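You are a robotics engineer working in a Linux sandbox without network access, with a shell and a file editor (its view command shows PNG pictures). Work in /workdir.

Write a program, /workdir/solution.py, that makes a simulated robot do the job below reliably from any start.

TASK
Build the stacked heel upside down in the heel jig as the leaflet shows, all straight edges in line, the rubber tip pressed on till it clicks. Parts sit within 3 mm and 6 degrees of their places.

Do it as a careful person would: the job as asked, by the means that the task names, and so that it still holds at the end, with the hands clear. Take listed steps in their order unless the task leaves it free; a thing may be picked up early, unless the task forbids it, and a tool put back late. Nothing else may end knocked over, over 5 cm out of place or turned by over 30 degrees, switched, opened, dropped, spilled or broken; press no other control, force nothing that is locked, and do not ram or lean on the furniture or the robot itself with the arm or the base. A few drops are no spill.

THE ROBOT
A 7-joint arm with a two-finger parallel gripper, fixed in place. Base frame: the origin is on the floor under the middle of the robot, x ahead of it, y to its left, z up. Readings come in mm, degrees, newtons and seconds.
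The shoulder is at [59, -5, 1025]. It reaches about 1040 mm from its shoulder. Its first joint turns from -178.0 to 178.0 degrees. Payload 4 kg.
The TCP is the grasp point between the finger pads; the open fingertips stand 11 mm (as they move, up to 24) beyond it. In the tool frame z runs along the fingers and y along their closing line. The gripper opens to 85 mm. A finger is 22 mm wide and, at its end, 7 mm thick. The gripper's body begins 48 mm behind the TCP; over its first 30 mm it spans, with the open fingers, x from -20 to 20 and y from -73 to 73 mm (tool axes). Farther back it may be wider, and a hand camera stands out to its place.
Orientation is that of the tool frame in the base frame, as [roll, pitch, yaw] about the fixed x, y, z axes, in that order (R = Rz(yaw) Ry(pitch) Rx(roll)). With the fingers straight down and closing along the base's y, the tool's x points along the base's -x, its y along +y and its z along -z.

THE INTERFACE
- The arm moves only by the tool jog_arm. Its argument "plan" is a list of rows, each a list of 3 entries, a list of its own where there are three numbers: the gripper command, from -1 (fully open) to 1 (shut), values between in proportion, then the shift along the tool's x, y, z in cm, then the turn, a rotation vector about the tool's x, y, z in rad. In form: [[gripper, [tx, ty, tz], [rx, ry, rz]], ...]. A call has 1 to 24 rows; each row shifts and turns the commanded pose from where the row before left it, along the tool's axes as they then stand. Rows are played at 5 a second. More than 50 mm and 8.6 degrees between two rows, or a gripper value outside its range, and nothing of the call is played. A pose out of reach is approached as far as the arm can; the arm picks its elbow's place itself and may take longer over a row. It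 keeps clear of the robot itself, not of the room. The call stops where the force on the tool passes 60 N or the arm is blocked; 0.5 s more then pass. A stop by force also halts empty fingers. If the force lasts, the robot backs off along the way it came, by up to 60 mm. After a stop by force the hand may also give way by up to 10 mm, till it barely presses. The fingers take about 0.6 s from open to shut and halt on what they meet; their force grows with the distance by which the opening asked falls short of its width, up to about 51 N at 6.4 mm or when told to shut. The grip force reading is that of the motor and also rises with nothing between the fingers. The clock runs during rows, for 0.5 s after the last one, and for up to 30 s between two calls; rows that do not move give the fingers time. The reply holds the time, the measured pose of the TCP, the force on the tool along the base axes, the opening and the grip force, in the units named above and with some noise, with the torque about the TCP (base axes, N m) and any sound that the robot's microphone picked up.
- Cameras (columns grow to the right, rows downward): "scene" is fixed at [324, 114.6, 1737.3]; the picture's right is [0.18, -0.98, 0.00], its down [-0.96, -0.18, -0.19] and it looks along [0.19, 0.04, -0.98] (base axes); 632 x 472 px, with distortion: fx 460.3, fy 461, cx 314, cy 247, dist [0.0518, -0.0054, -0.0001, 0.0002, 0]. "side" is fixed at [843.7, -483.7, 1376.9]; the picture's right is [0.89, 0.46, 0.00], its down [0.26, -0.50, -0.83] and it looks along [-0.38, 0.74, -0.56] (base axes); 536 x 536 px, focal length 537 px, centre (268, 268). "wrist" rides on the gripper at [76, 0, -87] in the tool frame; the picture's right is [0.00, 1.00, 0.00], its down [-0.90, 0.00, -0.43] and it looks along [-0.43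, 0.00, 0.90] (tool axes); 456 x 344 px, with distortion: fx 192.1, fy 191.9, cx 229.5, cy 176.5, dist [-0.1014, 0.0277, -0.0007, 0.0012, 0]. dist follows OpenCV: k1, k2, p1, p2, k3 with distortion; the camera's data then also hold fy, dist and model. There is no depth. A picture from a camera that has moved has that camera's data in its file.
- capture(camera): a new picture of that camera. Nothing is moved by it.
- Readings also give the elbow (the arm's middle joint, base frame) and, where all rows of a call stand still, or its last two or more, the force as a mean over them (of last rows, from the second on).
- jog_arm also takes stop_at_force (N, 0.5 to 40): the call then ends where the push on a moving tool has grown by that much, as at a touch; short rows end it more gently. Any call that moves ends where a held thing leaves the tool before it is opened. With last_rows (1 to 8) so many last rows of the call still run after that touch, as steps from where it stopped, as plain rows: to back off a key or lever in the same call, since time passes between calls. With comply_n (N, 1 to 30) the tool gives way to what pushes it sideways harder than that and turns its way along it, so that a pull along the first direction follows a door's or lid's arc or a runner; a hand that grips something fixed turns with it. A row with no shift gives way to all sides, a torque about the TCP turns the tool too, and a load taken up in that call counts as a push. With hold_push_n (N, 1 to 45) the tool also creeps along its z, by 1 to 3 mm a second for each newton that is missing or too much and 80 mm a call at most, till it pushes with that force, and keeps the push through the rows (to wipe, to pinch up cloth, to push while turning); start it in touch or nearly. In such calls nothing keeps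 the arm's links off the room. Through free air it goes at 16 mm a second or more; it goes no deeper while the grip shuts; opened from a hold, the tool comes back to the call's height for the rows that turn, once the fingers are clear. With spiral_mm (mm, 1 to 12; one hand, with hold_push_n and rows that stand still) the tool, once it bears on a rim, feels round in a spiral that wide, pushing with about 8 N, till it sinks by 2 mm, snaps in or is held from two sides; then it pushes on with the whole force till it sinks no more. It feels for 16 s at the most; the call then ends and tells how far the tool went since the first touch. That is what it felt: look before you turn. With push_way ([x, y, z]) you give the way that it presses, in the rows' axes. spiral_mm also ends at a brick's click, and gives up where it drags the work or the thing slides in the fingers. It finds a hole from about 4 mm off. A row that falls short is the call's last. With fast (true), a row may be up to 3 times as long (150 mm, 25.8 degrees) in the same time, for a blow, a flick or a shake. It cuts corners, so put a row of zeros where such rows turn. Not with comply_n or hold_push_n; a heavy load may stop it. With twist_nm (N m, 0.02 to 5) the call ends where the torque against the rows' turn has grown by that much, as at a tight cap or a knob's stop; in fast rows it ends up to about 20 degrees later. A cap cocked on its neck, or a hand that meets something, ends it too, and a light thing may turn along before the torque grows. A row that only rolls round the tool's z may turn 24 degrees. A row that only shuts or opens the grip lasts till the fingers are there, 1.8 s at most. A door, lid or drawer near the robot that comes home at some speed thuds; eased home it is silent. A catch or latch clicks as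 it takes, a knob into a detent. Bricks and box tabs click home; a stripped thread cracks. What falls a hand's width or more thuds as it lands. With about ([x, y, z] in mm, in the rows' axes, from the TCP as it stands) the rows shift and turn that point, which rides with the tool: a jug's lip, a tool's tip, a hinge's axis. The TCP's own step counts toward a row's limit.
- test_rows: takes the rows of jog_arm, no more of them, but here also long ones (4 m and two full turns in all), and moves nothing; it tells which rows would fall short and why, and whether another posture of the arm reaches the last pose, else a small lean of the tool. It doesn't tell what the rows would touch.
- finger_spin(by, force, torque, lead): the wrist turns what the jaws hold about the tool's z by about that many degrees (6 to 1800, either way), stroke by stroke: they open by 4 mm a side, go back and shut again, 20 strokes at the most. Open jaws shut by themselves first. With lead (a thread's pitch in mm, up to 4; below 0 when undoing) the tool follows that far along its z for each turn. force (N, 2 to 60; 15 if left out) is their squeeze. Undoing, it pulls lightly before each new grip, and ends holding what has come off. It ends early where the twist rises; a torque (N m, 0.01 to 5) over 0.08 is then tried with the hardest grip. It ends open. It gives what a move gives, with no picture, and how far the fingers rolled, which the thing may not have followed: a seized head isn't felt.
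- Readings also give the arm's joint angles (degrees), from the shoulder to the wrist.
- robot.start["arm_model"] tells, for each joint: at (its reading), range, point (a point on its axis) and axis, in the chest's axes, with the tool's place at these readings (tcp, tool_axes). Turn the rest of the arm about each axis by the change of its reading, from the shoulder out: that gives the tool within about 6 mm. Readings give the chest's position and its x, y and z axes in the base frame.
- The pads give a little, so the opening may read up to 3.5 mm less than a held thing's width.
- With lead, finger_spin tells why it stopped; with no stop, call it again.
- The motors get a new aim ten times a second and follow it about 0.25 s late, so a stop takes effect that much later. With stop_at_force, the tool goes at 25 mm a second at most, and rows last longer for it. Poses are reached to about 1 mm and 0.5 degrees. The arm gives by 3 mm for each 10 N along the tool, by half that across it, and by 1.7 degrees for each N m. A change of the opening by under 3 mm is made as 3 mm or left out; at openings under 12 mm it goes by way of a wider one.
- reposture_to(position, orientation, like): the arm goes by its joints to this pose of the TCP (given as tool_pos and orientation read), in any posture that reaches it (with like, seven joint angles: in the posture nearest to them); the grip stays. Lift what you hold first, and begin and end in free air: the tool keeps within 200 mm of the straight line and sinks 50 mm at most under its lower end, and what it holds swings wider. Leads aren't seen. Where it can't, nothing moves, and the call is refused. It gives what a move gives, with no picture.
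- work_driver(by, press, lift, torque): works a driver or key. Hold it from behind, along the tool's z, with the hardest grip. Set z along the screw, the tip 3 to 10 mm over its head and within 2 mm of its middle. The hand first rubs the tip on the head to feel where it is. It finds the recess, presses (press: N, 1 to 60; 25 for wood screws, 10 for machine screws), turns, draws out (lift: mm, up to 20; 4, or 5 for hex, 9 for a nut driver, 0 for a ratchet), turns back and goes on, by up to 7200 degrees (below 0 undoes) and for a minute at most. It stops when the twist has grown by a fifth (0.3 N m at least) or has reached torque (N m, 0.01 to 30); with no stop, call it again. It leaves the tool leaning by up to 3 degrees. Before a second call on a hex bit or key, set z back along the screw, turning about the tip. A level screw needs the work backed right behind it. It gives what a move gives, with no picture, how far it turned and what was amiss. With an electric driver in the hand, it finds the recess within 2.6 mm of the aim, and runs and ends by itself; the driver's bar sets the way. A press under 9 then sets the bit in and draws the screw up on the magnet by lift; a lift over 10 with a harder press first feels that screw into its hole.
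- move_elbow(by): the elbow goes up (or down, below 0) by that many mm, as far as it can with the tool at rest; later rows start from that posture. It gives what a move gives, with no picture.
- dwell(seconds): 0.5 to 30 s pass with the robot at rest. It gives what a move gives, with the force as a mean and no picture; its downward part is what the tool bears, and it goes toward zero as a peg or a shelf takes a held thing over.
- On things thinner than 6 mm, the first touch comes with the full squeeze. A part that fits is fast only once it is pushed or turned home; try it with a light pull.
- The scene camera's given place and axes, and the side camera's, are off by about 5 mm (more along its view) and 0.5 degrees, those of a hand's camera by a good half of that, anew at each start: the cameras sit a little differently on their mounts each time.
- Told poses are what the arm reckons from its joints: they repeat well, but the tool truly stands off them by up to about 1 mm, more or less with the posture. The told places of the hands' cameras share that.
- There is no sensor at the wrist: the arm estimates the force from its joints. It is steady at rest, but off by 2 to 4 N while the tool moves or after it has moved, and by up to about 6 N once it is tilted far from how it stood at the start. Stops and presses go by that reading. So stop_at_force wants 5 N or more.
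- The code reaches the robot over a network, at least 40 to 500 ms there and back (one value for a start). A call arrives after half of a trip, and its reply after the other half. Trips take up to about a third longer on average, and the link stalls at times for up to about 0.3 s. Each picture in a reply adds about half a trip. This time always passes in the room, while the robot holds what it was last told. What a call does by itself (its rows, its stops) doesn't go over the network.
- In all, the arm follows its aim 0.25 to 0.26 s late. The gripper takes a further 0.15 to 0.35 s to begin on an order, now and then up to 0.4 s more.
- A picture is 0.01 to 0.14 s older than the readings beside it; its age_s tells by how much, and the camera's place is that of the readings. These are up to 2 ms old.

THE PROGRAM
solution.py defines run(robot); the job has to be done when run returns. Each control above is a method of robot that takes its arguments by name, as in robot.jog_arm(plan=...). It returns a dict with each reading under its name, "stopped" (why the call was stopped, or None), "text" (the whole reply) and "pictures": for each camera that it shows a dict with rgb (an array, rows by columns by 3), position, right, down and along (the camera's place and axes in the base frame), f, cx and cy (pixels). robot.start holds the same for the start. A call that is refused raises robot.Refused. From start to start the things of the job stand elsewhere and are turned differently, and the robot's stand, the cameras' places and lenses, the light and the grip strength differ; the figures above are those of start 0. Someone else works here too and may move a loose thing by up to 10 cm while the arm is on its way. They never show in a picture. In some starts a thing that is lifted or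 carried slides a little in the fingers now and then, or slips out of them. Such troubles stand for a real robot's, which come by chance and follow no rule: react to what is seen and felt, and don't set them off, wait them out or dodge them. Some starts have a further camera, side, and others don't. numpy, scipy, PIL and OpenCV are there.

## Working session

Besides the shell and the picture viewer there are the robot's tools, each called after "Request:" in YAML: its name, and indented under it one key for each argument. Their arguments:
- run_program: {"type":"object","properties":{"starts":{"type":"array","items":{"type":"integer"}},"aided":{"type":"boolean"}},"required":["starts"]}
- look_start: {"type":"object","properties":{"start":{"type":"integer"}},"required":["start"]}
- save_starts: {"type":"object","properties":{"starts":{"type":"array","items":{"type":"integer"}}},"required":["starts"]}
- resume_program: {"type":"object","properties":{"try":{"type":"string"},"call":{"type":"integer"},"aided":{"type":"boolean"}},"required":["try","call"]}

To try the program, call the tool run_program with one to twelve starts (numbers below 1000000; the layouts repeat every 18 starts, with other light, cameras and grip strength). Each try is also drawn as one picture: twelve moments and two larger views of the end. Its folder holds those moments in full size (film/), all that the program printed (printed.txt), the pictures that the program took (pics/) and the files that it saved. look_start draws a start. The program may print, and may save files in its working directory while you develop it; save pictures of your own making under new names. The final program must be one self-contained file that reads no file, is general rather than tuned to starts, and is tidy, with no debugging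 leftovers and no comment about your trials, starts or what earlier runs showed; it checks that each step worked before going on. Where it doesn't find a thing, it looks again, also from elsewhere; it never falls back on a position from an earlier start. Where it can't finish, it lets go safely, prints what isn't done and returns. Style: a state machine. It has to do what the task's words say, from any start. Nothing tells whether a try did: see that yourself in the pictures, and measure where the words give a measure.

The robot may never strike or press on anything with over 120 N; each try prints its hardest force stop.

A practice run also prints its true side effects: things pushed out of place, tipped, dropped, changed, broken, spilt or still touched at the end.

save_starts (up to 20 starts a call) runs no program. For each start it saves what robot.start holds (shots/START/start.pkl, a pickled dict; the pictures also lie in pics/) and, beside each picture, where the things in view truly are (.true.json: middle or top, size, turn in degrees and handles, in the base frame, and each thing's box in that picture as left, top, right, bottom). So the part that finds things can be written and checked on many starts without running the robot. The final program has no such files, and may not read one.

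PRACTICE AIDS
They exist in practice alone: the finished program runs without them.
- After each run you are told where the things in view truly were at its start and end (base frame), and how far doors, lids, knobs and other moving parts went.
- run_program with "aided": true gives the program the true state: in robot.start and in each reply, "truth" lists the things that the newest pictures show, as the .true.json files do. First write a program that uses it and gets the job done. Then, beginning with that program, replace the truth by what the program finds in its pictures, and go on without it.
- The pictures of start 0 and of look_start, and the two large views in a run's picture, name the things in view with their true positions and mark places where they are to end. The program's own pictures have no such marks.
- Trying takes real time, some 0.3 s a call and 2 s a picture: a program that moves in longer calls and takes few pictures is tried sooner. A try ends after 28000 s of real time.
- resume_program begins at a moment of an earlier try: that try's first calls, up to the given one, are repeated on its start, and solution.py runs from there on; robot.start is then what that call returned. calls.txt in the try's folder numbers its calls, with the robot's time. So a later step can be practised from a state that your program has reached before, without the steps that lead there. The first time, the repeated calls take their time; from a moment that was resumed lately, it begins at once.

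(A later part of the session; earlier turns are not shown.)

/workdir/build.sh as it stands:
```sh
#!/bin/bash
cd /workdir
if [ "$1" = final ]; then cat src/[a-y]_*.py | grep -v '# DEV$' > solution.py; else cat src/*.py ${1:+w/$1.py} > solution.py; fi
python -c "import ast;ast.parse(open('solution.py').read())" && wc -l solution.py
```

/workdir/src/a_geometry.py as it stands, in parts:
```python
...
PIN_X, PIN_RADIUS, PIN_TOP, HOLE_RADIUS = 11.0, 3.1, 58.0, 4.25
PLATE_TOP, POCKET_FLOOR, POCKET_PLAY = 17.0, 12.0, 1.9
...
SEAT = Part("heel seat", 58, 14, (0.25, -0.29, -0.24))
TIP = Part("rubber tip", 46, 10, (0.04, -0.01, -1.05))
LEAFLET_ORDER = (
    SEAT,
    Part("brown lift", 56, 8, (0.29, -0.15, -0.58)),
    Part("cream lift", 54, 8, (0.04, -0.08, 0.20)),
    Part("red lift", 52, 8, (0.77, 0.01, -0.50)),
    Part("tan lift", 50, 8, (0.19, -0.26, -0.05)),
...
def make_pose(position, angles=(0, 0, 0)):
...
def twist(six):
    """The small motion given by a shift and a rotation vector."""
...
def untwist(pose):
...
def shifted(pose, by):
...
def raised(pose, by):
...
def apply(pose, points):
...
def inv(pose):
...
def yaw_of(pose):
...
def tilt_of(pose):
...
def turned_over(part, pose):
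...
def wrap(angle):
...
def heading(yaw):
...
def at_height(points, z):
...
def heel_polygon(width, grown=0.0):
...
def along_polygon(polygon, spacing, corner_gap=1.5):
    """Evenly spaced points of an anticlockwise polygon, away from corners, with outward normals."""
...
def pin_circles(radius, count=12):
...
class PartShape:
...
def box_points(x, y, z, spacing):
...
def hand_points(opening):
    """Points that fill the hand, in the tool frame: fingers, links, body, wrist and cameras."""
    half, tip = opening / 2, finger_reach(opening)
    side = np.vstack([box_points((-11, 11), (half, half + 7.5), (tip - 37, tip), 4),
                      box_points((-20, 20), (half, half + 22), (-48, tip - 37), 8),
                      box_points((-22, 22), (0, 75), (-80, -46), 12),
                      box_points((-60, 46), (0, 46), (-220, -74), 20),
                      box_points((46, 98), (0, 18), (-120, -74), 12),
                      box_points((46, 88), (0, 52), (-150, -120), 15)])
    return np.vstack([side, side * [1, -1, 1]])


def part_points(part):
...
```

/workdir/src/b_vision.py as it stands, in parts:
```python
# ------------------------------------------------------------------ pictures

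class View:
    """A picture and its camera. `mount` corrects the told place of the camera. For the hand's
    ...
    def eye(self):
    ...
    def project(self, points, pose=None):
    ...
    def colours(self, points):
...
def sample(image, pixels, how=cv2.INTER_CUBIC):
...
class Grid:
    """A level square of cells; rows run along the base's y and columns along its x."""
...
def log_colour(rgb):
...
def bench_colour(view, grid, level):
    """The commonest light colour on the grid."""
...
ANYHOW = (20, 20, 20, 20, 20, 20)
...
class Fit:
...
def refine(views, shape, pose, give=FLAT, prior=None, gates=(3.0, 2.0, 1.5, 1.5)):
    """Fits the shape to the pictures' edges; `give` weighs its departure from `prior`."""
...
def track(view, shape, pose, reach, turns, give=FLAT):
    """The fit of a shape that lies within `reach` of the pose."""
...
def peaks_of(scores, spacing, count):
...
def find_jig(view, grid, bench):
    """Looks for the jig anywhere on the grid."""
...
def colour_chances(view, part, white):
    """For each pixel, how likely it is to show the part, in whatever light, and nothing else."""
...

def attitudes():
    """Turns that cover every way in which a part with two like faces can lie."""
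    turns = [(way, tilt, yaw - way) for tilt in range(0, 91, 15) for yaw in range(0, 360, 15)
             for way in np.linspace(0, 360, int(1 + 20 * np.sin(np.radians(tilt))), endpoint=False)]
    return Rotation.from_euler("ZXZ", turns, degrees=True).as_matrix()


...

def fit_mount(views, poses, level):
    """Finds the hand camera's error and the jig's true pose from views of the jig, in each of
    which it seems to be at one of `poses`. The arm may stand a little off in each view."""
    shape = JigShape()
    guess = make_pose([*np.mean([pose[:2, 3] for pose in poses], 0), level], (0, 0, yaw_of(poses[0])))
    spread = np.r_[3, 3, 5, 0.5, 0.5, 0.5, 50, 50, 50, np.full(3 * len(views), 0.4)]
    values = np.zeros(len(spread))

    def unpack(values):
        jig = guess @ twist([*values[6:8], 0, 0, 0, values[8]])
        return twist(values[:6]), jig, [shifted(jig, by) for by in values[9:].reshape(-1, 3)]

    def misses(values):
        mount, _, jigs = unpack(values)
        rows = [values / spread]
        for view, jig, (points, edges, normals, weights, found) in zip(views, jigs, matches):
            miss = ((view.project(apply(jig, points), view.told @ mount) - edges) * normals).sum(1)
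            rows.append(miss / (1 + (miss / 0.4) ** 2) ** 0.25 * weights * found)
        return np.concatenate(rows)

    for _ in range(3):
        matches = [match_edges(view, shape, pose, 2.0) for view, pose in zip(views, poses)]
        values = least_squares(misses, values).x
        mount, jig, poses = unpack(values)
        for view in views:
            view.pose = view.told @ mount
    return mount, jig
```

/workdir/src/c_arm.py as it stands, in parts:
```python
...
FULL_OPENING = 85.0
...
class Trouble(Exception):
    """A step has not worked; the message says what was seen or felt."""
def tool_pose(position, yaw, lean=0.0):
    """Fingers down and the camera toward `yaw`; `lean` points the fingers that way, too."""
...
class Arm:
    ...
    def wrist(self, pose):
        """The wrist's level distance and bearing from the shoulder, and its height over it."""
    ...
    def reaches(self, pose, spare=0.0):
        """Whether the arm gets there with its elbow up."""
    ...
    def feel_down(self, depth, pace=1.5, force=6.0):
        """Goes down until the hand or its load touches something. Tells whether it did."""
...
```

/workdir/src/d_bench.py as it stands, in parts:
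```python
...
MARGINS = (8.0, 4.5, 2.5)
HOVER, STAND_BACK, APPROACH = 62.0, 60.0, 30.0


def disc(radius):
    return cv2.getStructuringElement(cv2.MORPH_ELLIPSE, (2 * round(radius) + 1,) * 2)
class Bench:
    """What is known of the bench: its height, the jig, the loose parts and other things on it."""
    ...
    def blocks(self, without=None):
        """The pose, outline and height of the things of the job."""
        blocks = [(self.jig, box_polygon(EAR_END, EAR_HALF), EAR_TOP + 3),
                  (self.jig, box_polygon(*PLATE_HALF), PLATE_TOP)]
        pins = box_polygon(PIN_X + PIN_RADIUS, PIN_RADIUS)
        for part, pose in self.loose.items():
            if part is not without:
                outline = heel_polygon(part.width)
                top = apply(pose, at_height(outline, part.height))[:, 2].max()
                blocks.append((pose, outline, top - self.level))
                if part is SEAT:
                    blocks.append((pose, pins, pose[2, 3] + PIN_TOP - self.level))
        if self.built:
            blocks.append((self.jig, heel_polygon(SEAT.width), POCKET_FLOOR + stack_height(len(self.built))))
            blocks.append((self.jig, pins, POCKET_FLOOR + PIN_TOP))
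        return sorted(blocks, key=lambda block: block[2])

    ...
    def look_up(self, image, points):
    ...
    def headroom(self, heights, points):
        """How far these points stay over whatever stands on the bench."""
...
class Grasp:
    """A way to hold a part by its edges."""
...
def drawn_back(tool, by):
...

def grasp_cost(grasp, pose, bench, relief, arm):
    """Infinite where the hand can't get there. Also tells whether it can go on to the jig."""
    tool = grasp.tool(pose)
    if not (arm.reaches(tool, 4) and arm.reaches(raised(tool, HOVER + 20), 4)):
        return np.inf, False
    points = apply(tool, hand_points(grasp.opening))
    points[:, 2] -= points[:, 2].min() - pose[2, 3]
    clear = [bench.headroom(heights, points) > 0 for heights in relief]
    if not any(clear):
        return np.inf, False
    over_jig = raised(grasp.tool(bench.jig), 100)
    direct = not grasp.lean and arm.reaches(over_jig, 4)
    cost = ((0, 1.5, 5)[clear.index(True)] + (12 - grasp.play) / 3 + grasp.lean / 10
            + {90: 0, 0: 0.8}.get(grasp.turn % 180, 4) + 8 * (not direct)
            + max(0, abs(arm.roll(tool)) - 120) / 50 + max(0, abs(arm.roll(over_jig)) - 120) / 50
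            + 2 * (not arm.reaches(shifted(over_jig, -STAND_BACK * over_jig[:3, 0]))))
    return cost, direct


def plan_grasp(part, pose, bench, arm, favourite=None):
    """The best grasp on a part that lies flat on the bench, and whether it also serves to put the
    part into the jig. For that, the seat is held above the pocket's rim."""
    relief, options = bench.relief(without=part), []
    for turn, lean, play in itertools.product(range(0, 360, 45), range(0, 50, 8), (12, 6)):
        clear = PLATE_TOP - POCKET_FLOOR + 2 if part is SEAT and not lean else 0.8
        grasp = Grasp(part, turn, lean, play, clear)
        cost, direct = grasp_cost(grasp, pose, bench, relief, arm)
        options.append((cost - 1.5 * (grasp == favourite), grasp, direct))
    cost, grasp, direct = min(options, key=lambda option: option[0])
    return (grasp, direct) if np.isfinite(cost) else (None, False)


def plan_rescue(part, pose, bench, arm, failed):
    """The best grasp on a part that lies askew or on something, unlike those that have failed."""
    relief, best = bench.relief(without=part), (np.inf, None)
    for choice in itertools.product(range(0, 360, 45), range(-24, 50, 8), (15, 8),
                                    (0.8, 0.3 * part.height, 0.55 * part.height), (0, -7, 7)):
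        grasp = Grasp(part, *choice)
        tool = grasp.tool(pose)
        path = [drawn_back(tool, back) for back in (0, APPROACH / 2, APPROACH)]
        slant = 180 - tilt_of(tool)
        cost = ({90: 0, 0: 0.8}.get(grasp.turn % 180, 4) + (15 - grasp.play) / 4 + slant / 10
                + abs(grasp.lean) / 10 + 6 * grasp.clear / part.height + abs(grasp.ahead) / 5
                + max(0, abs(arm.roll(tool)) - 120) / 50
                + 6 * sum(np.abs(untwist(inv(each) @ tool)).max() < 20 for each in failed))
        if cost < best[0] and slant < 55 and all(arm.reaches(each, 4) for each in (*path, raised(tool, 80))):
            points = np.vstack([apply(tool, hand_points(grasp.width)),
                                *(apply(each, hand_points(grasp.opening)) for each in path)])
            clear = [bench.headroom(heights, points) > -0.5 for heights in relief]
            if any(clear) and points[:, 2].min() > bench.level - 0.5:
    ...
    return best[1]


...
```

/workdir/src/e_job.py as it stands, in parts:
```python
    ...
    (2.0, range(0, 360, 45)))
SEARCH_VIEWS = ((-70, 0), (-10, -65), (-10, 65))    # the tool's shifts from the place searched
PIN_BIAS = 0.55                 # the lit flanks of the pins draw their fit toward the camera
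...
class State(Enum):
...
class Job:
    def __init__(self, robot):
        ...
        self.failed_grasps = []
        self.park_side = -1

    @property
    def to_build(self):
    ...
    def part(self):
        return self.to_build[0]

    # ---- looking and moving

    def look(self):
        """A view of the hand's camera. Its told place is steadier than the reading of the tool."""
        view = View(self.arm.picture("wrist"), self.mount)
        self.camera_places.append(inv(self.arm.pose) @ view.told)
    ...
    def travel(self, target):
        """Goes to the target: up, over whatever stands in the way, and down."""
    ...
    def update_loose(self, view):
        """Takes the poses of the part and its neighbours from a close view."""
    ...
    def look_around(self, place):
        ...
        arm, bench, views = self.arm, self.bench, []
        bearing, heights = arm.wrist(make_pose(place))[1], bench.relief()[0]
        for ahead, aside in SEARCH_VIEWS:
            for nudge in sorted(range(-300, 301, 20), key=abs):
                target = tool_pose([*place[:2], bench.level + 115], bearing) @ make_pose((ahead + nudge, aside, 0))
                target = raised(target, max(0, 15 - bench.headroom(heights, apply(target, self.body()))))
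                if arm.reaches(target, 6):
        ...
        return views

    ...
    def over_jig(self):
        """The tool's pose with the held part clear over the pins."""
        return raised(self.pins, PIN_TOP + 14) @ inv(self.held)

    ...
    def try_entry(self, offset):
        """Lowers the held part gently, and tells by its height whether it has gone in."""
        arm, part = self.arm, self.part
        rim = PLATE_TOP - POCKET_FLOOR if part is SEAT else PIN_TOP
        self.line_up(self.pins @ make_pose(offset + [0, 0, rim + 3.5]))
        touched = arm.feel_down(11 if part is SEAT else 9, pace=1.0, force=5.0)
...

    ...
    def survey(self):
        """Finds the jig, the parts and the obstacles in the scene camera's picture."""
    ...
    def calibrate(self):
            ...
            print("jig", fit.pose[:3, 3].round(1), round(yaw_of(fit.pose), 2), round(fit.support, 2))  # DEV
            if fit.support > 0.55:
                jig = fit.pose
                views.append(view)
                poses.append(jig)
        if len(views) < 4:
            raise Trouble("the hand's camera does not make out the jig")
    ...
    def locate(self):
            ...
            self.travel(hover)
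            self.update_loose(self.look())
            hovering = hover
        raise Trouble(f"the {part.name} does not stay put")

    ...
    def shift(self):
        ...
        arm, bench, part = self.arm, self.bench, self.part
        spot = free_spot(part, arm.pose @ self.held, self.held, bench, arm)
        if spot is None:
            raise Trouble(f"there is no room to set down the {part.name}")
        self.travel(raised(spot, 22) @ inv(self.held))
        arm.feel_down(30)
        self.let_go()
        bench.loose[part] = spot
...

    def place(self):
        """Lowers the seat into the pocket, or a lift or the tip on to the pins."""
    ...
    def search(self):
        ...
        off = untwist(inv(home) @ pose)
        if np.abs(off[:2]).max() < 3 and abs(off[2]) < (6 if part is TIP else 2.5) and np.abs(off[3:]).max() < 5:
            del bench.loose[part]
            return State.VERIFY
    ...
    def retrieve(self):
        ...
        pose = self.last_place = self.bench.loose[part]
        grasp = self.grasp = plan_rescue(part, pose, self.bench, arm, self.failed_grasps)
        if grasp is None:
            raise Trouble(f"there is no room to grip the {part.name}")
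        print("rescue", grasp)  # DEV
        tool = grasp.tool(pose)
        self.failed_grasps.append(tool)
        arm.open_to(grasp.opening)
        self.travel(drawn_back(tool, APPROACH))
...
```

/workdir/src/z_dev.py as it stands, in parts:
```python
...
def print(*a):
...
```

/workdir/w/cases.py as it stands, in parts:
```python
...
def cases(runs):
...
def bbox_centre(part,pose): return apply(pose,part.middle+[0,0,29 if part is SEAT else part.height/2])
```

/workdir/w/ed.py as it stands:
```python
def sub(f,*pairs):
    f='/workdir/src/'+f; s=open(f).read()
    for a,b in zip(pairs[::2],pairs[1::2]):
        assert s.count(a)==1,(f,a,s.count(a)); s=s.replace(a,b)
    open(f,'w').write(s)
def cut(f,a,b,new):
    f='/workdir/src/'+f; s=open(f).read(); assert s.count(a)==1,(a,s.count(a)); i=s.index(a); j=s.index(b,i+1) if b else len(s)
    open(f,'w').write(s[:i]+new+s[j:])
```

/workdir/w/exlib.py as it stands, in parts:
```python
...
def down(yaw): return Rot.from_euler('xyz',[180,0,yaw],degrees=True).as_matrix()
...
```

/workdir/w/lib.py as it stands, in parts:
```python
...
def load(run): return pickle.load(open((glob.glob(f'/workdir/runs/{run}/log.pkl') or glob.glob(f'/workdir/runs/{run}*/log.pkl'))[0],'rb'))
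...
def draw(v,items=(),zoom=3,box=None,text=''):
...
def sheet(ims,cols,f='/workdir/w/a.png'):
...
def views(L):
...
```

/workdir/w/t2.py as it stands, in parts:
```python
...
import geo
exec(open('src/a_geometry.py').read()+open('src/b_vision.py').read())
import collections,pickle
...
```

```bash
cd /workdir && cat > w/x.py <<'EOF'
exec(open('w/ed.py').read())
cut('b_vision.py', "def attitudes():", "def fit_mount(", '''def shows_holes(view, part, pose):
    """Whether the upper face is darker where the holes would be than around them."""
    inner, outer = (log_colour(view.colours(apply(pose, at_height(pin_circles(radius)[0], part.height))))
                    for radius in (1.5, 7.0))
    print("holes", round(inner[:, 2].mean() - outer[:, 2].mean(), 2))  # DEV
    return inner[:, 2].mean() < outer[:, 2].mean() - 0.25


class ColourFit:
    """Fits a part in any attitude to where several views show its colour."""

    def __init__(self, views, part, grid, level):
        self.views, self.part, self.dice = views, part, np.random.default_rng(0)
        self.maps = [colour_chances(view, part, bench_colour(view, grid, level)) for view in views]
        rim, normals = along_polygon(heel_polygon(part.width), 8.0)
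        self.rings = np.vstack([at_height(rim + grown * normals, z) - part.core
                                for grown in (-2.5, 3) for z in (-grown / 2, part.height + grown / 2)])

    def chances(self, points):
        return np.array([sample(each, view.project(points), cv2.INTER_LINEAR)[..., 0]
                         for view, each in zip(self.views, self.maps)])

    def filling(self, turns, centres):
        """How well the colour fills the outline, and ends there, at each of these poses."""
        shown = self.chances(self.rings @ turns.transpose(0, 2, 1) + centres[:, None])
        inside, outside = np.moveaxis(shown.reshape(len(shown), len(turns), 2, 2, -1), 2, 0)
        return (inside.min(2) - outside.min(2)).mean((0, 2))

    def centres(self, grid, level):
        """The places over the grid at which all views show the colour."""
        layers = np.array([grid.points(level + z) for z in range(4, 90, 4)])
        volume = np.array([self.chances(layer).prod(0) ** 0.5 for layer in layers])
        volume = ndimage.gaussian_filter(volume, (1, 12 / grid.cell, 12 / grid.cell), mode="nearest")
        return [layers[volume[:, row, column].argmax(), row, column]
                for row, column in peaks_of(volume.max(0), int(30 / grid.cell), 3)]

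    def poses(self, centre, brood=16):
        """Rough poses near that centre: the best of many are shaken, ever less, and kept if better."""
        turns = Rotation.from_quat(self.dice.normal(size=(3000, 4))).as_matrix()
        centres = centre + self.dice.normal(size=(3000, 3)) * [2, 2, 6]
        scores = self.filling(turns, centres)
        for count, shake in zip(np.geomspace(160, 12, 18).astype(int), np.geomspace(1, 0.2, 18)):
            best = np.argsort(-scores)[:count]
            noise = self.dice.normal(size=(count, brood, 6)) * shake * [2.5, 2.5, 5, 0.2, 0.2, 0.2]
            noise[:, 0] = 0
            nudges = Rotation.from_rotvec(noise[..., 3:].reshape(-1, 3)).as_matrix()
            turns = nudges @ np.repeat(turns[best], brood, 0)
            centres = (centres[best, None] + noise[..., :3]).reshape(-1, 3)
            scores = self.filling(turns, centres)
            best = scores.reshape(count, brood).argmax(1) + brood * np.arange(count)
            turns, centres, scores = turns[best], centres[best], scores[best]
        poses = np.tile(np.eye(4), (len(turns), 1, 1))
        poses[:, :3, :3], poses[:, :3, 3] = turns, centres - turns @ self.part.core
        return poses[scores > 0.15]


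def find_askew(views, part, grid, level, taken):
    """Looks in several views for a part that may lie at any height and slant, but not at any of
    the places `taken`. Its colour gives rough poses, and its edges decide between them. Only the
    seat's pins tell one face from the other."""
    colour, best = ColourFit(views, part, grid, level), (0.0, Fit(None, 0.0))
    pins = [(x, 0, PIN_TOP - down) for x in (-PIN_X, PIN_X) for down in (4, 8, 12)]
    for rough in itertools.chain(*map(colour.poses, colour.centres(grid, level))):
        faces = sorted((rough, turned_over(part, rough)), key=tilt_of)
        for start in faces if part is SEAT else faces[:1]:
            fit = refine(views, PartShape(part), start, ANYHOW, gates=(5, 4, 3, 2, 1.5))
            core = apply(fit.pose, part.core)
            merit = fit.support + (part is SEAT) * colour.chances(apply(fit.pose, pins)).mean()
            if (merit > best[0] and all(np.linalg.norm(core - place) > 6 for place in taken)
                    and apply(fit.pose, part_points(part))[:, 2].min() > level - 4
                    and colour.filling(fit.pose[None, :3, :3], core[None])[0] > 0.15):
                best = (merit, fit)
    return best[1]


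''')
sub('a_geometry.py', "box_points((46, 88), (0, 52), (-150, -120), 15)])", "box_points((46, 88), (0, 52), (-150, -120), 15),\n                      box_points((-60, 60), (0, 60), (-370, -250), 30)])")
sub('d_bench.py', "HOVER, STAND_BACK, APPROACH = 62.0, 60.0, 30.0\n", '''HOVER, STAND_BACK, APPROACH = 62.0, 60.0, 30.0
LEANS_ON_BENCH, LEANS_IN_AIR = (-24, 48), (-71, 80)
TOPPLE = 62.0                       # let go at less of a slant, a part falls flat the right way up
''')
cut('d_bench.py', "def plan_rescue(", None, '''def lean_against(held):
    """How far the tool leans against the held part, and at what slant it can set it down."""
    lean = np.degrees(np.arctan2(held[0, 2], -held[2, 2]))
    return lean, np.clip(lean - np.clip(lean, *LEANS_ON_BENCH), -TOPPLE, TOPPLE)


def plan_rescue(part, pose, bench, arm, failed):
    """The best grasp with which a part that lies anyhow can be set down the right way up, and the
    tool's pose for it. It is to be unlike the poses that have failed."""
    relief, best = bench.relief(without=part), (np.inf, None, None)
    clears = (0.8, 0.3 * part.height, 0.55 * part.height)
    for face, turn, lean in itertools.product((pose, turned_over(part, pose)), range(0, 360, 45),
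                                              range(-48, 90, 8)):
        tool = Grasp(part, turn, lean, 0, 0).tool(face)
        against, slant = lean_against(inv(tool) @ pose)
        if tilt_of(tool) < 128 or not LEANS_IN_AIR[0] < against - slant < LEANS_IN_AIR[1]:
            continue
        base = (turn_cost(turn) + (180 - tilt_of(tool) + abs(against)) / 10 + roll_cost(arm, tool)
                + 6 * sum(np.abs(untwist(inv(each) @ tool)).max() < 20 for each in failed))
        for play, clear, ahead in itertools.product((15, 8), clears, (0, -7, 7)):
            cost = base + (15 - play) / 4 + 6 * clear / part.height + abs(ahead) / 5
            if cost < best[0]:
                grasp = Grasp(part, turn, lean, play, clear, ahead)
                cost += approach_cost(grasp, grasp.tool(face), bench, relief, arm)
                if cost < best[0]:
                    best = (cost, grasp, grasp.tool(face))
    return best[1:]


def approach_cost(grasp, tool, bench, relief, arm):
    """Infinite where the hand can't come in along its fingers and shut them."""
    path = [drawn_back(tool, back) for back in (0, APPROACH / 2, APPROACH)]
    if not all(arm.reaches(each, 4) for each in (*path, raised(tool, 80))):
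        return np.inf
    points = np.vstack([apply(tool, hand_points(grasp.width)),
                        *(apply(each, hand_points(grasp.opening)) for each in path)])
    return margin_cost(raised_points(points, 0.5), bench, relief)


def setting_down(part, held):
    """The tool's pose, in the frame of a place on the bench, at which to let go of the part."""
    tool, slant = inv(held), lean_against(held)[1]
    tool = twist([*part.core, *-slant * tool[:3, 1]]) @ shifted(tool, -part.core)
    hand = hand_points(FULL_OPENING)
    lowest = min(apply(tool @ held, part_points(part))[:, 2].min(),
                 apply(tool, hand[hand[:, 2] < -20])[:, 2].min() - 8)
    return raised(tool, -lowest)


def free_spot(part, tool, setting, bench, arm):
    """Where the hand, now at `tool`, can put the part so that it can be gripped from above."""
    relief = bench.relief(without=part)
    spots = bench.grid.xy[::10, ::10].reshape(-1, 2)
    room = ndimage.distance_transform_edt(bench.bare & (relief[-1] == 0)) * bench.grid.cell
    room = bench.look_up(room, spots)
    radius = np.linalg.norm(spots - arm.shoulder[:2], axis=1)
    merit = (np.minimum(room, 70) - np.linalg.norm(spots - tool[:2, 3], axis=1) / 20
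             - np.maximum(radius - 620, 0))
    kept_roll = np.clip(arm.roll(tool), -110, 110) * (tilt_of(setting) > 130)
    for spot_xy in spots[[index for index in np.argsort(-merit) if room[index] > 42]]:
        bearing = np.degrees(np.arctan2(*(spot_xy - arm.shoulder[:2])[::-1]))
        for roll in kept_roll + np.array([0, -40, 40]):
            spot = make_pose([*spot_xy, bench.level], (0, 0, bearing + roll - yaw_of(setting)))
            there = spot @ setting
            if (arm.reaches(there, 6) and arm.reaches(raised(there, 90), 6)
                    and bench.headroom(relief[0], apply(there, hand_points(FULL_OPENING))) > 0
                    and plan_grasp(part, spot, bench, arm)[1]):
                return spot
    return None
''')
cut('d_bench.py', "def grasp_cost(", "def plan_grasp(", '''def turn_cost(turn):
    """A part is held best by its sides, and worst by a corner."""
    return {90: 0, 0: 0.8}.get(turn % 180, 4)


def roll_cost(arm, tool):
    return max(0, abs(arm.roll(tool)) - 120) / 50


def margin_cost(points, bench, relief):
    """Grows as these points of the hand come nearer to things, and is infinite where they touch."""
    if points[:, 2].min() < bench.level:
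        return np.inf
    return next((cost for cost, heights in zip((0, 1.5, 5), relief)
                 if bench.headroom(heights, points) > 0), np.inf)


def grasp_cost(grasp, pose, bench, relief, arm):
    """Infinite where the hand can't get there. Also tells whether it can go on to the jig."""
    tool, over_jig = grasp.tool(pose), raised(grasp.tool(bench.jig), 100)
    if not (arm.reaches(tool, 4) and arm.reaches(raised(tool, HOVER + 20), 4)):
        return np.inf, False
    points = apply(tool, hand_points(grasp.opening))
    points[:, 2] += bench.level + 0.1 - points[:, 2].min()
    direct = not grasp.lean and arm.reaches(over_jig, 4)
    cost = (margin_cost(points, bench, relief) + (12 - grasp.play) / 3 + grasp.lean / 10
            + turn_cost(grasp.turn) + roll_cost(arm, tool) + roll_cost(arm, over_jig)
            + 8 * (not direct) + 2 * (not arm.reaches(shifted(over_jig, -STAND_BACK * over_jig[:3, 0]))))
    return cost, direct


''')
sub('d_bench.py', "raised_points(points, 0.5)", "points + [0, 0, 0.5]")

sub('e_job.py', "SEARCH_VIEWS = ((-70, 0), (-10, -65), (-10, 65)) ", "SEARCH_VIEWS = ((-85, 0), (-35, -65), (-35, 65)) ",
 "        self.park_side = -1\n", "        self.park_side, self.search_roll = -1, 0\n",
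 "        bearing, heights = arm.wrist(make_pose(place))[1], bench.relief()[0]\n", "        bearing, heights = arm.wrist(make_pose(place))[1], bench.relief()[0]\n        over = tool_pose([*place[:2], bench.level + 120], bearing + self.search_roll)\n",
 "                target = tool_pose([*place[:2], bench.level + 115], bearing) @ make_pose((ahead + nudge, aside, 0))\n",
 "                target = shifted(over @ make_pose((ahead, aside, 0)), nudge * heading(bearing))\n",
 "            if fit.support > 0.55:\n                break\n        else:\n            self.park_side *= -1\n", "            if fit.support > 0.6:\n                break\n        else:\n            self.park_side *= -1\n            self.search_roll = wrap(3 * self.search_roll + 120) / 3 * 1.5 if False else {0: 60, 60: -60, -60: 0}[self.search_roll]\n",
 "        return self.to_build[0]\n", '''        return self.to_build[0]

    @property
    def rim(self):
        """The height over the pocket's floor at which the next part meets the pocket or the pins."""
        return PLATE_TOP - POCKET_FLOOR if self.part is SEAT else PIN_TOP
''',
 '''        """The tool's pose with the held part clear over the pins."""
        return raised(self.pins, PIN_TOP + 14)''', '''        """The tool's pose with the held part clear over its place."""
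        return raised(self.pins, self.rim + 15)''',
 "        arm, part = self.arm, self.part\n        rim = PLATE_TOP - POCKET_FLOOR if part is SEAT else PIN_TOP\n", "        arm, part, rim = self.arm, self.part, self.rim\n",
 '''        if np.abs(off[:2]).max() < 3 and abs(off[2]) < (6 if part is TIP else 2.5) and np.abs(off[3:]).max() < 5:
''', '''        if (np.abs(off) < [3, 3, 2.5, 3, 3, 5]).all() or (part is TIP and self.arm.clicked):
''',
 '''        grasp = self.grasp = plan_rescue(part, pose, self.bench, arm, self.failed_grasps)
        if grasp is None:
            raise Trouble(f"there is no room to grip the {part.name}")
        print("rescue", grasp)  # DEV
        tool = grasp.tool(pose)
        self.failed_grasps.append(tool)
''', '''        grasp, tool = plan_rescue(part, pose, self.bench, arm, self.failed_grasps)
        if grasp is None:                   # then it is first moved as it lies, to where there is room
            pose = turned_over(part, pose)
            grasp, tool = plan_rescue(part, pose, self.bench, arm, self.failed_grasps)
        if grasp is None:
            raise Trouble(f"there is no room to grip the {part.name}")
        print("rescue", grasp, lean_against(inv(tool) @ pose), round(arm.roll(tool)))  # DEV
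        self.grasp = grasp
        self.failed_grasps.append(tool)
''',
 '''        spot = free_spot(part, arm.pose @ self.held, self.held, bench, arm)
''', '''        setting = setting_down(part, self.held)
        spot = free_spot(part, arm.pose, setting, bench, arm)
''', '''        self.travel(raised(spot, 22) @ inv(self.held))
        arm.feel_down(30)
''', '''        self.travel(raised(spot @ setting, 20))
        arm.feel_down(24)
        print("set", arm.reading["tool_pos"], arm.reading["joint angles"], arm.reading["stopped"])  # DEV
''',
 '''            self.update_loose(self.look())
            hovering = hover
''', '''            view, hovering = self.look(), hover
            self.update_loose(view)
            if part is TIP and TIP in bench.loose and shows_holes(view, TIP, bench.loose[TIP]):
                print("The rubber tip lies with its holes up and is turned over.")
                bench.loose[TIP] = turned_over(TIP, bench.loose[TIP])
                return State.RETRIEVE
''')
sub('e_job.py', "wrap(3 * self.search_roll + 120) / 3 * 1.5 if False else {0: 60, 60: -60, -60: 0}[self.search_roll]", "{0: 60, 60: -60, -60: 0}[self.search_roll]")
sub('d_bench.py', "top = apply(pose, at_height(outline, part.height))[:, 2].max()", "top = max(apply(pose, at_height(outline, z))[:, 2].max() for z in (0, part.height))")
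EOF
python w/x.py && rm w/fa.py && python w/t11.py 018_start0,018_start5,018_start11,018_start12 | cut -c1-110 | awk '{print $1,$2,$3,$5,$7,$9,$10,$12,$13,$14,$15}' | column -c 200
cat > w/t12.py <<'EOF'
exec(open('w/lib.py').read())
import io,contextlib
for f in sorted(glob.glob('runs/01[3-9]*/log.pkl')):
    L=pickle.load(open(f,'rb')); V=views(L); out=[]
    for i,e in enumerate(L):
        if e['tag']=='locate' and e['built']==6 and 46 in e['loose']:
            v=V(i); fit=track(v,PartShape(TIP),e['loose'][46],12,range(-8,9,4))
            if fit.support>.6:
                b=io.StringIO()
                with contextlib.redirect_stdout(b): shows_holes(v,TIP,fit.pose)
                out.append(b.getvalue().split()[1][:5])
    if out: print(f[5:16],out)
EOF
python w/t12.py
```

```text
013_start15 ['-0.02']
015_start0/ ['-0.02']
015_start1/ ['-0.03']
015_start14 ['-0.0']
016_start2/ ['0.04']
016_start3/ ['0.01', '-0.06', '-0.04']
016_start4/ ['-0.01', '0.0', '0.08']
016_start6/ ['-0.13']
016_start7/ ['0.03']
016_start8/ ['0.04']
016_start9/ ['0.05']
018_start11 ['0.01', '0.02']
018_start12 ['-0.05', '-1.17', '-0.58', '-0.54', '-0.55']
018_start5/ ['0.07', '0.09']bash: column: command not found
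```

```bash
cd /workdir && sed -i 's/outer\[:, 2\].mean() - 0.25/outer[:, 2].mean() - 0.3/' src/b_vision.py && (python w/t11.py 018_start0,018_start5,018_start11,018_start12 | awk '{printf "%s %s %s sup %s tilt %s/%s | ", substr($1,10),$2,$5,$7,$9,$10} NR%3==0{print ""}' > w/o1 &) ; cat > w/t13.py <<'EOF'
exec(open('w/lib.py').read())
full=hand_points
def short(o): p=full(o); return p[p[:,2]>-240]
for s in range(18):
    st=pickle.load(open(f'shots/{s}/start.pkl','rb'))
    class R: start=st
    arm=Arm(R); v=View(st['pictures']['scene']); jig=find_jig(v,Grid(v.eye,850,3),740)
    b=Bench(740,jig); b.survey(v,LEAFLET_ORDER); out=[]
    for part in LEAFLET_ORDER:
        if part not in b.loose: out.append('unseen'); b.built.append(part); continue
        r=[]
        for hand_points in (full,short):
            g,d=plan_grasp(part,b.loose[part],b,arm); r.append(g and (g.turn,g.lean,g.play,d))
        out.append(f"{r[0] and r[0][:3]}{'' if r[0] and r[0][3] else '*'}"+('' if r[0]==r[1] else f' WAS {r[1]}'))
        if part is TIP:
            g,tool=plan_rescue(part,turned_over(part,b.loose[part]),b,arm,[])
            if g is None: out.append('noflip')
            else:
                held=inv(tool)@turned_over(part,b.loose[part]); sd=setting_down(part,held); t=time.time(); spot=free_spot(part,tool,sd,b,arm)
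                out.append(f"flip {g.turn} {g.lean} roll {arm.roll(tool):.0f} drop {apply(sd@held,part_points(part))[:,2].min():.0f} spot {None if spot is None else round(arm.roll(spot@sd))} {time.time()-t:.1f}s")
        del b.loose[part]; b.built.append(part)
    print(s,' '.join(out).replace(', ',','),flush=True)
EOF
python w/t13.py; cat w/o1
```

```text
0 (90,0,12) (270,16,12)* (90,0,12) (270,0,12) (270,0,12) (90,0,12) (90,0,12) flip 0 48 roll 54 drop 50 spot None 0.1s
1 (270,24,12)* (0,0,12) (0,0,12) (0,8,12)* (90,0,12) (90,0,12) (90,0,12) flip 90 -48 roll -72 drop 13 spot -69 0.0s
2 unseen (90,0,12) (0,0,12) (90,0,12) (0,0,12) (90,0,12) (90,0,12) flip 90 48 roll -48 drop 49 spot None 0.1s
3 (90,0,6) (0,0,12) (315,8,12)* (90,0,12) (90,0,12) (90,0,12) (90,0,12) flip 90 48 roll 55 drop 49 spot None 0.1s
4 (90,0,12) (90,0,12) (90,0,12) (180,0,12) (90,0,12) (270,8,12)* (0,24,12)* flip 0 48 roll 15 drop 50 spot None 0.1s
5 (0,0,12) (90,0,12) (90,0,12) (180,0,12) (90,0,12) (0,0,12) (90,0,12) flip 90 -40 roll -15 drop 28 spot 84 0.0s
6 (0,0,12) (90,0,12) (0,0,12) (90,0,12) (0,0,12) (90,0,12) (90,0,12) flip 135 -40 roll -99 drop 29 spot 70 0.0s
7 (90,0,6) (0,0,12) (90,0,12) (90,0,12) (270,0,12) (315,0,12) (90,0,12) flip 90 -40 roll 49 drop 28 spot 69 0.0s
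8 (90,0,12) (45,0,12) (90,0,12) (180,8,12)* (90,0,12) (270,0,12) (180,24,12)* flip 45 -40 roll -113 drop 23 spot -79 0.1s
9 (90,0,12) (90,0,12) (90,16,12)* (0,8,12)* (90,0,12) (90,0,12) (90,0,12) flip 0 -40 roll -39 drop 30 spot -74 0.1s
10 (0,0,12) (45,0,12) (90,0,12) (0,8,12)* (90,0,12) (45,24,12)* (180,16,12)* flip 270 48 roll 87 drop 49 spot None 0.1s
11 (90,0,12) (90,0,12) (90,0,12) (90,24,12)* (270,0,12) (90,0,12) (90,0,12) flip 90 48 roll -65 drop 49 spot None 0.1s
12 (90,0,12) (90,0,12) (90,0,12) (180,0,12) (90,0,12) (45,16,12)* (90,0,12) flip 90 -40 roll -96 drop 28 spot 0 0.1s
13 (180,16,12)* (90,0,12) (90,0,12) (270,32,12)* (90,0,12) (90,0,12) (90,0,12) flip 90 -40 roll -142 drop 28 spot 74 0.1s
14 (90,0,12) (90,0,12) (90,0,12) (90,0,12) (90,0,12) (90,0,12) (90,0,12) flip 270 -48 roll 23 drop 14 spot -80 0.1s
15 (90,0,12) (90,0,12) (0,0,12) (90,0,12) (90,0,12) (90,0,12) (90,0,12) flip 90 -48 roll -86 drop 13 spot -73 0.1s
16 (45,0,12) (90,0,12) (0,0,12) (90,0,12) (90,0,12) (90,0,12) (90,0,12) flip 90 -48 roll 61 drop 13 spot -70 0.0s
17 (90,0,12) (90,0,12) (90,0,12) (90,16,12)* (90,0,12) (180,0,12) (180,0,12) flip 90 48 roll -118 drop 49 spot None 0.1s
0 p14 1.2s sup 0.89 tilt 110/111 | 0 p17 2.3s sup 0.45 tilt 113/111 | 0 p20 1.7s sup 0.57 tilt 111/111 | 
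0 p23 0.2s sup 0.00 tilt False/111 | 0 p26 1.3s sup 0.40 tilt 105/111 | 0 p29 1.1s sup 0.00 tilt False/111 | 
0 p32 0.1s sup 0.00 tilt False/111 | 0 p36 1.7s sup 0.44 tilt 90/111 | 0 p236 0.6s sup 0.28 tilt 87/111 | 
5 p14 1.2s sup 0.83 tilt 1/0 | 5 p27 0.8s sup 0.84 tilt 10/10 | 5 p40 1.4s sup 0.95 tilt 0/180 | 
5 p53 0.7s sup 0.97 tilt 0/180 | 5 p67 1.3s sup 0.91 tilt 0/0 | 5 p80 0.7s sup 0.96 tilt 1/0 | 
5 p102 1.6s sup 0.73 tilt 7/8 | 11 p14 2.2s sup 0.82 tilt 22/23 | 11 p27 0.8s sup 0.90 tilt 10/170 | 
11 p40 1.7s sup 0.95 tilt 2/180 | 11 p59 0.7s sup 0.96 tilt 0/0 | 11 p72 1.3s sup 0.85 tilt 1/0 | 
11 p85 0.7s sup 0.95 tilt 2/0 | 11 p98 1.6s sup 0.82 tilt 12/11 | 12 p14 1.3s sup 0.78 tilt 8/6 | 
12 p17 2.1s sup 0.77 tilt 7/6 | 12 p20 1.2s sup 0.00 tilt False/6 | 12 p23 1.2s sup 0.00 tilt False/6 | 
12 p26 1.2s sup 0.47 tilt 55/6 | 12 p29 0.2s sup 0.00 tilt False/6 | 12 p32 0.2s sup 0.00 tilt False/6 | 
12 p96 1.0s sup 0.94 tilt 1/180 | 12 p109 1.2s sup 0.94 tilt 23/23 | 12 p122 0.7s sup 0.97 tilt 0/0 | 
12 p136 0.7s sup 0.88 tilt 1/0 | 12 p152 0.7s sup 0.92 tilt 1/180 | 12 p165 1.6s sup 0.81 tilt 47/135 | 
```

```bash
cd /workdir && ls runs/018_start5/film | head -20; python - <<'EOF'
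import cv2,glob,numpy as np
fs=sorted(glob.glob('/workdir/runs/018_start5/film/*')); ims=[cv2.imread(f) for f in fs]; print([i.shape for i in ims][:3])
cv2.imwrite('/workdir/w/a.png',np.hstack([cv2.resize(ims[k],None,fx=1,fy=1) for k in (3,7)]))
EOF
```

```text
00_0s.png
01_42s.png
02_94s.png
03_128s.png
04_182s.png
05_244s.png
06_358s.png
07_485s.png
08_576s.png
09_648s.png
10_767s.png
11_864s.png
[(400, 640, 3), (400, 640, 3), (400, 640, 3)]
```

View /workdir/w/a.png

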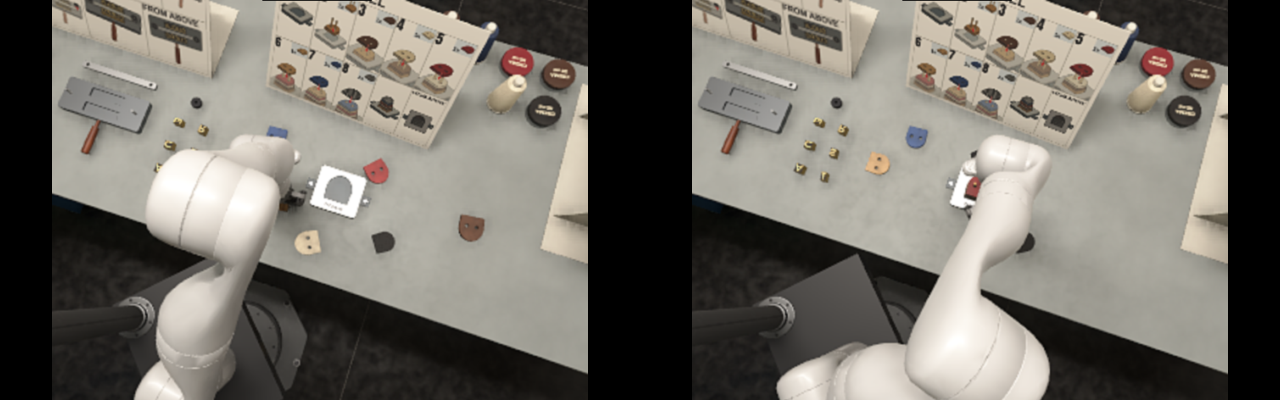

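```bash
cd /workdir && cat > w/t14.py <<'EOF'
exec(open('w/lib.py').read())
ims=[]
for s in range(0,58):
    try: st=pickle.load(open(f'shots/{s}/start.pkl','rb'))
    except Exception: continue
    for cam in ('side','scene'):
        if cam not in st['pictures']: continue
        v=View(st['pictures'][cam]); T=make_pose(st['tool_pos'],st['orientation'])
        c=v.project(apply(T,[0,0,-110])); sight=T[:3,3]-v.eye; sight/=np.linalg.norm(sight); side=abs(sight@T[:3,1])
        if 80<c[0]<v.image.shape[1]-80 and 90<c[1]<v.image.shape[0]-90:
            ims.append((side,s,cam,v,T,c))
ims.sort(key=lambda x:-x[0]); out=[]
for side,s,cam,v,T,c in ims[:3]:
    im=draw(v,[],3); P=hand_points(85); P=P[(P[:,1]==0)&(P[:,2]>-240)]
    for q in v.project(apply(T,P)): cv2.circle(im,tuple(np.round((q+.5)*3).astype(int)),2,(0,0,255),-1)
    c=c.astype(int); out.append(im[(c[1]-90)*3:(c[1]+90)*3,(c[0]-80)*3:(c[0]+80)*3]); print(s,cam,side)
sheet(out,3)
EOF
python w/t14.py
```

```text
53 side 0.9101248131493311
43 side 0.9082735633203922
39 side 0.8633823904494571
```

View /workdir/w/a.png

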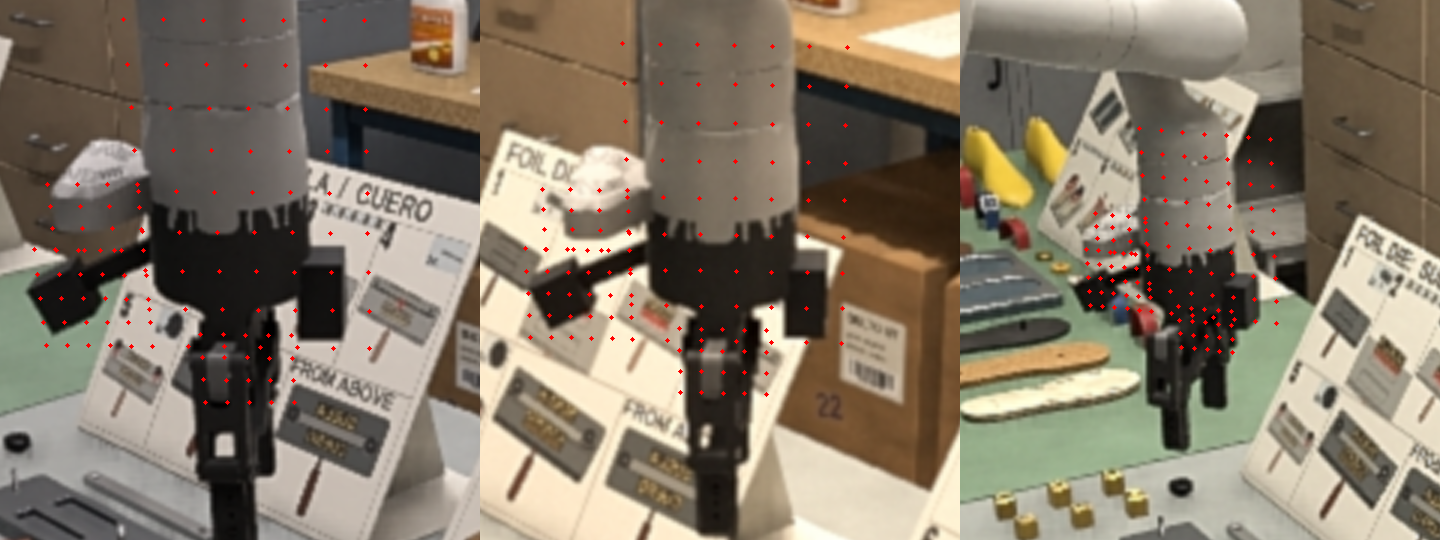

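```bash
cd /workdir && cat > w/x.py <<'EOF'
exec(open('w/ed.py').read())
sub('a_geometry.py', "box_points((46, 98), (0, 18), (-120, -74), 12),", "box_points((46, 86), (0, 18), (-120, -76), 12),\n                      box_points((86, 101), (0, 18), (-120, -94), 12),")
sub('d_bench.py', "(-24, 48), (-71, 80)", "(-24, 48), (-40, 80)")
sub('d_bench.py', "(180 - tilt_of(tool) + abs(against)) / 10", "(180 - tilt_of(tool) + abs(against) + abs(slant - against)) / 15")
EOF
python w/x.py; python - <<'EOF'
exec(open('/workdir/w/lib.py').read())
P=[]
for s in range(58):
    try: st=pickle.load(open(f'/workdir/shots/{s}/start.pkl','rb'))
    except Exception: continue
    P.append((inv(make_pose(st['tool_pos'],st['orientation']))@View(st['pictures']['wrist']).told)[:3,3])
print(np.min(P,0),np.max(P,0))
EOF
python w/t13.py | sed 's/ (.*)\*\? / /' &
cat > w/t15.py <<'EOF'
exec(open('w/cases.py').read())
C=[c for c in cases(['018_start0','018_start12','018_start11']) if c['part'] is SEAT and np.hypot(*(c['place'][:2]-c['truth']['centre'][:2]))<140 and 'start12 p20' not in c['name']]
for c in C:
    g=Grid(c['place'],120,2); out=[]
    for gates in ((5,4,3,2,1.5),(7,6,5,4,3,2,1.5),(5,5,4,4,3,3,2,1.5)):
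        ok=[]
        for seed in range(3):
            col=ColourFit(c['views'],SEAT,g,c['level']); col.dice=np.random.default_rng(seed); n=0
            cen=min(col.centres(g,c['level']),key=lambda q:np.hypot(*(q[:2]-c['truth']['centre'][:2])))
            for r in col.poses(cen):
                for st in (r,turned_over(SEAT,r)):
                    f=refine(c['views'],PartShape(SEAT),st,ANYHOW,gates=gates)
                    n+=f.support>.7 and np.linalg.norm(bbox_centre(SEAT,f.pose)-c['truth']['centre'])<3
            ok.append(int(n))
        out.append(ok)
    print(c['name'],out,cen,flush=True)
EOF
python w/t15.py; wait
```

```text
[ 75.2   -0.77 -86.5 ] [ 77.25   0.9  -83.8 ]
018_start0 p14 [[12, 11, 10], [12, 11, 10], [12, 11, 10]] [610.25 204.21 755.06]
018_start0 p17 [[0, 2, 2], [0, 2, 2], [0, 2, 2]] [628.16 199.89 767.06]
018_start0 p20 [[0, 2, 2], [0, 2, 2], [0, 2, 2]] [633.76 201.41 775.06]
018_start12 p14 [[3, 4, 1], [5, 6, 3], [5, 7, 3]] [497.37 245.43 752.26]
018_start12 p17 [[2, 0, 2], [4, 8, 7], [5, 7, 8]] [503.54 256.37 744.26]
018_start11 p14 [[7, 9, 8], [10, 11, 9], [9, 11, 9]] [615.98 235.87 743.64]
0 flip 180 -48 roll -126 drop 14 spot 0 0.1s
1 flip 90 -48 roll -72 drop 13 spot -69 0.1s
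2 unseen flip 270 -48 roll 132 drop 14 spot 0 0.1s
3 flip 270 -48 roll -125 drop 14 spot 69 0.1s
4 flip 225 -48 roll -107 drop 14 spot -1 0.1s
5 flip 90 -40 roll -15 drop 28 spot 84 0.1s
6 flip 135 -40 roll -99 drop 29 spot 70 0.1s
7 flip 90 -40 roll 49 drop 28 spot 69 0.1s
8 flip 45 -48 roll -109 drop 8 spot -77 0.1s
9 flip 0 -40 roll -39 drop 30 spot -74 0.1s
10 flip 90 -40 roll -96 drop 28 spot -80 0.1s
11 flip 270 -48 roll 115 drop 14 spot -69 0.1s
12 flip 90 -40 roll -96 drop 28 spot 0 0.1s
13 flip 90 -40 roll -142 drop 28 spot 74 0.1s
14 flip 270 -48 roll 23 drop 14 spot -80 0.1s
15 flip 90 -48 roll -86 drop 13 spot -73 0.1s
16 flip 90 -48 roll 61 drop 13 spot -70 0.1s
17 flip 270 -40 roll 65 drop 34 spot -73 0.1s
```

```bash
cd /workdir && python - <<'EOF'
exec(open('w/ed.py').read())
sub('b_vision.py', "gates=(5, 4, 3, 2, 1.5))", "gates=(6, 5, 4, 4, 3, 3, 2, 1.5))", "(3000, 4)", "(6000, 4)", "self.dice.normal(size=(3000, 3)) * [2, 2, 6]", "self.dice.normal(size=(6000, 3)) * [4, 4, 11]", "np.geomspace(160, 12, 18)", "np.geomspace(240, 12, 18)")
sub('d_bench.py', "abs(slant - against)) / 15", "2 * abs(slant - against)) / 15")
EOF
sed -i 's/for gates in .*/for gates in ((6,5,4,4,3,3,2,1.5),):/; s/range(3)/range(5)/' w/t15.py; python w/t15.py
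cat > w/flip.py <<'EOF'

# dev only: turns the tip over and back, and tips the seat on its side, to practise the recovery
MOST_TROUBLES = 6
_real_holes, _N_HOLES = shows_holes, [0]
Job.to_build = property(lambda self: LEAFLET_ORDER[::-1][:1] + LEAFLET_ORDER[:-1] if not _N_HOLES[0] < 0 else ())
def shows_holes(view, part, pose):
    real = _real_holes(view, part, pose)
    _N_HOLES[0] += 1
    print("HOLES", _N_HOLES[0], real)
    print(f"holes seen: {real}")
    if _N_HOLES[0] == 1: return True
    if not real and _N_HOLES[0] > 2: raise SystemExit("flip test over")
    return real
EOF
./build.sh flip
```

```text
018_start0 p14 [[10, 12, 12, 12, 12]] [610.25 204.21 755.06]
018_start0 p17 [[2, 0, 2, 0, 2]] [628.16 199.89 767.06]
018_start0 p20 [[4, 4, 2, 3, 3]] [633.76 201.41 775.06]
018_start12 p14 [[7, 10, 9, 7, 5]] [497.37 245.43 752.26]
018_start12 p17 [[11, 8, 8, 10, 11]] [503.54 256.37 744.26]
018_start11 p14 [[10, 11, 11, 9, 8]] [615.98 235.87 743.64]
1796 solution.py
```

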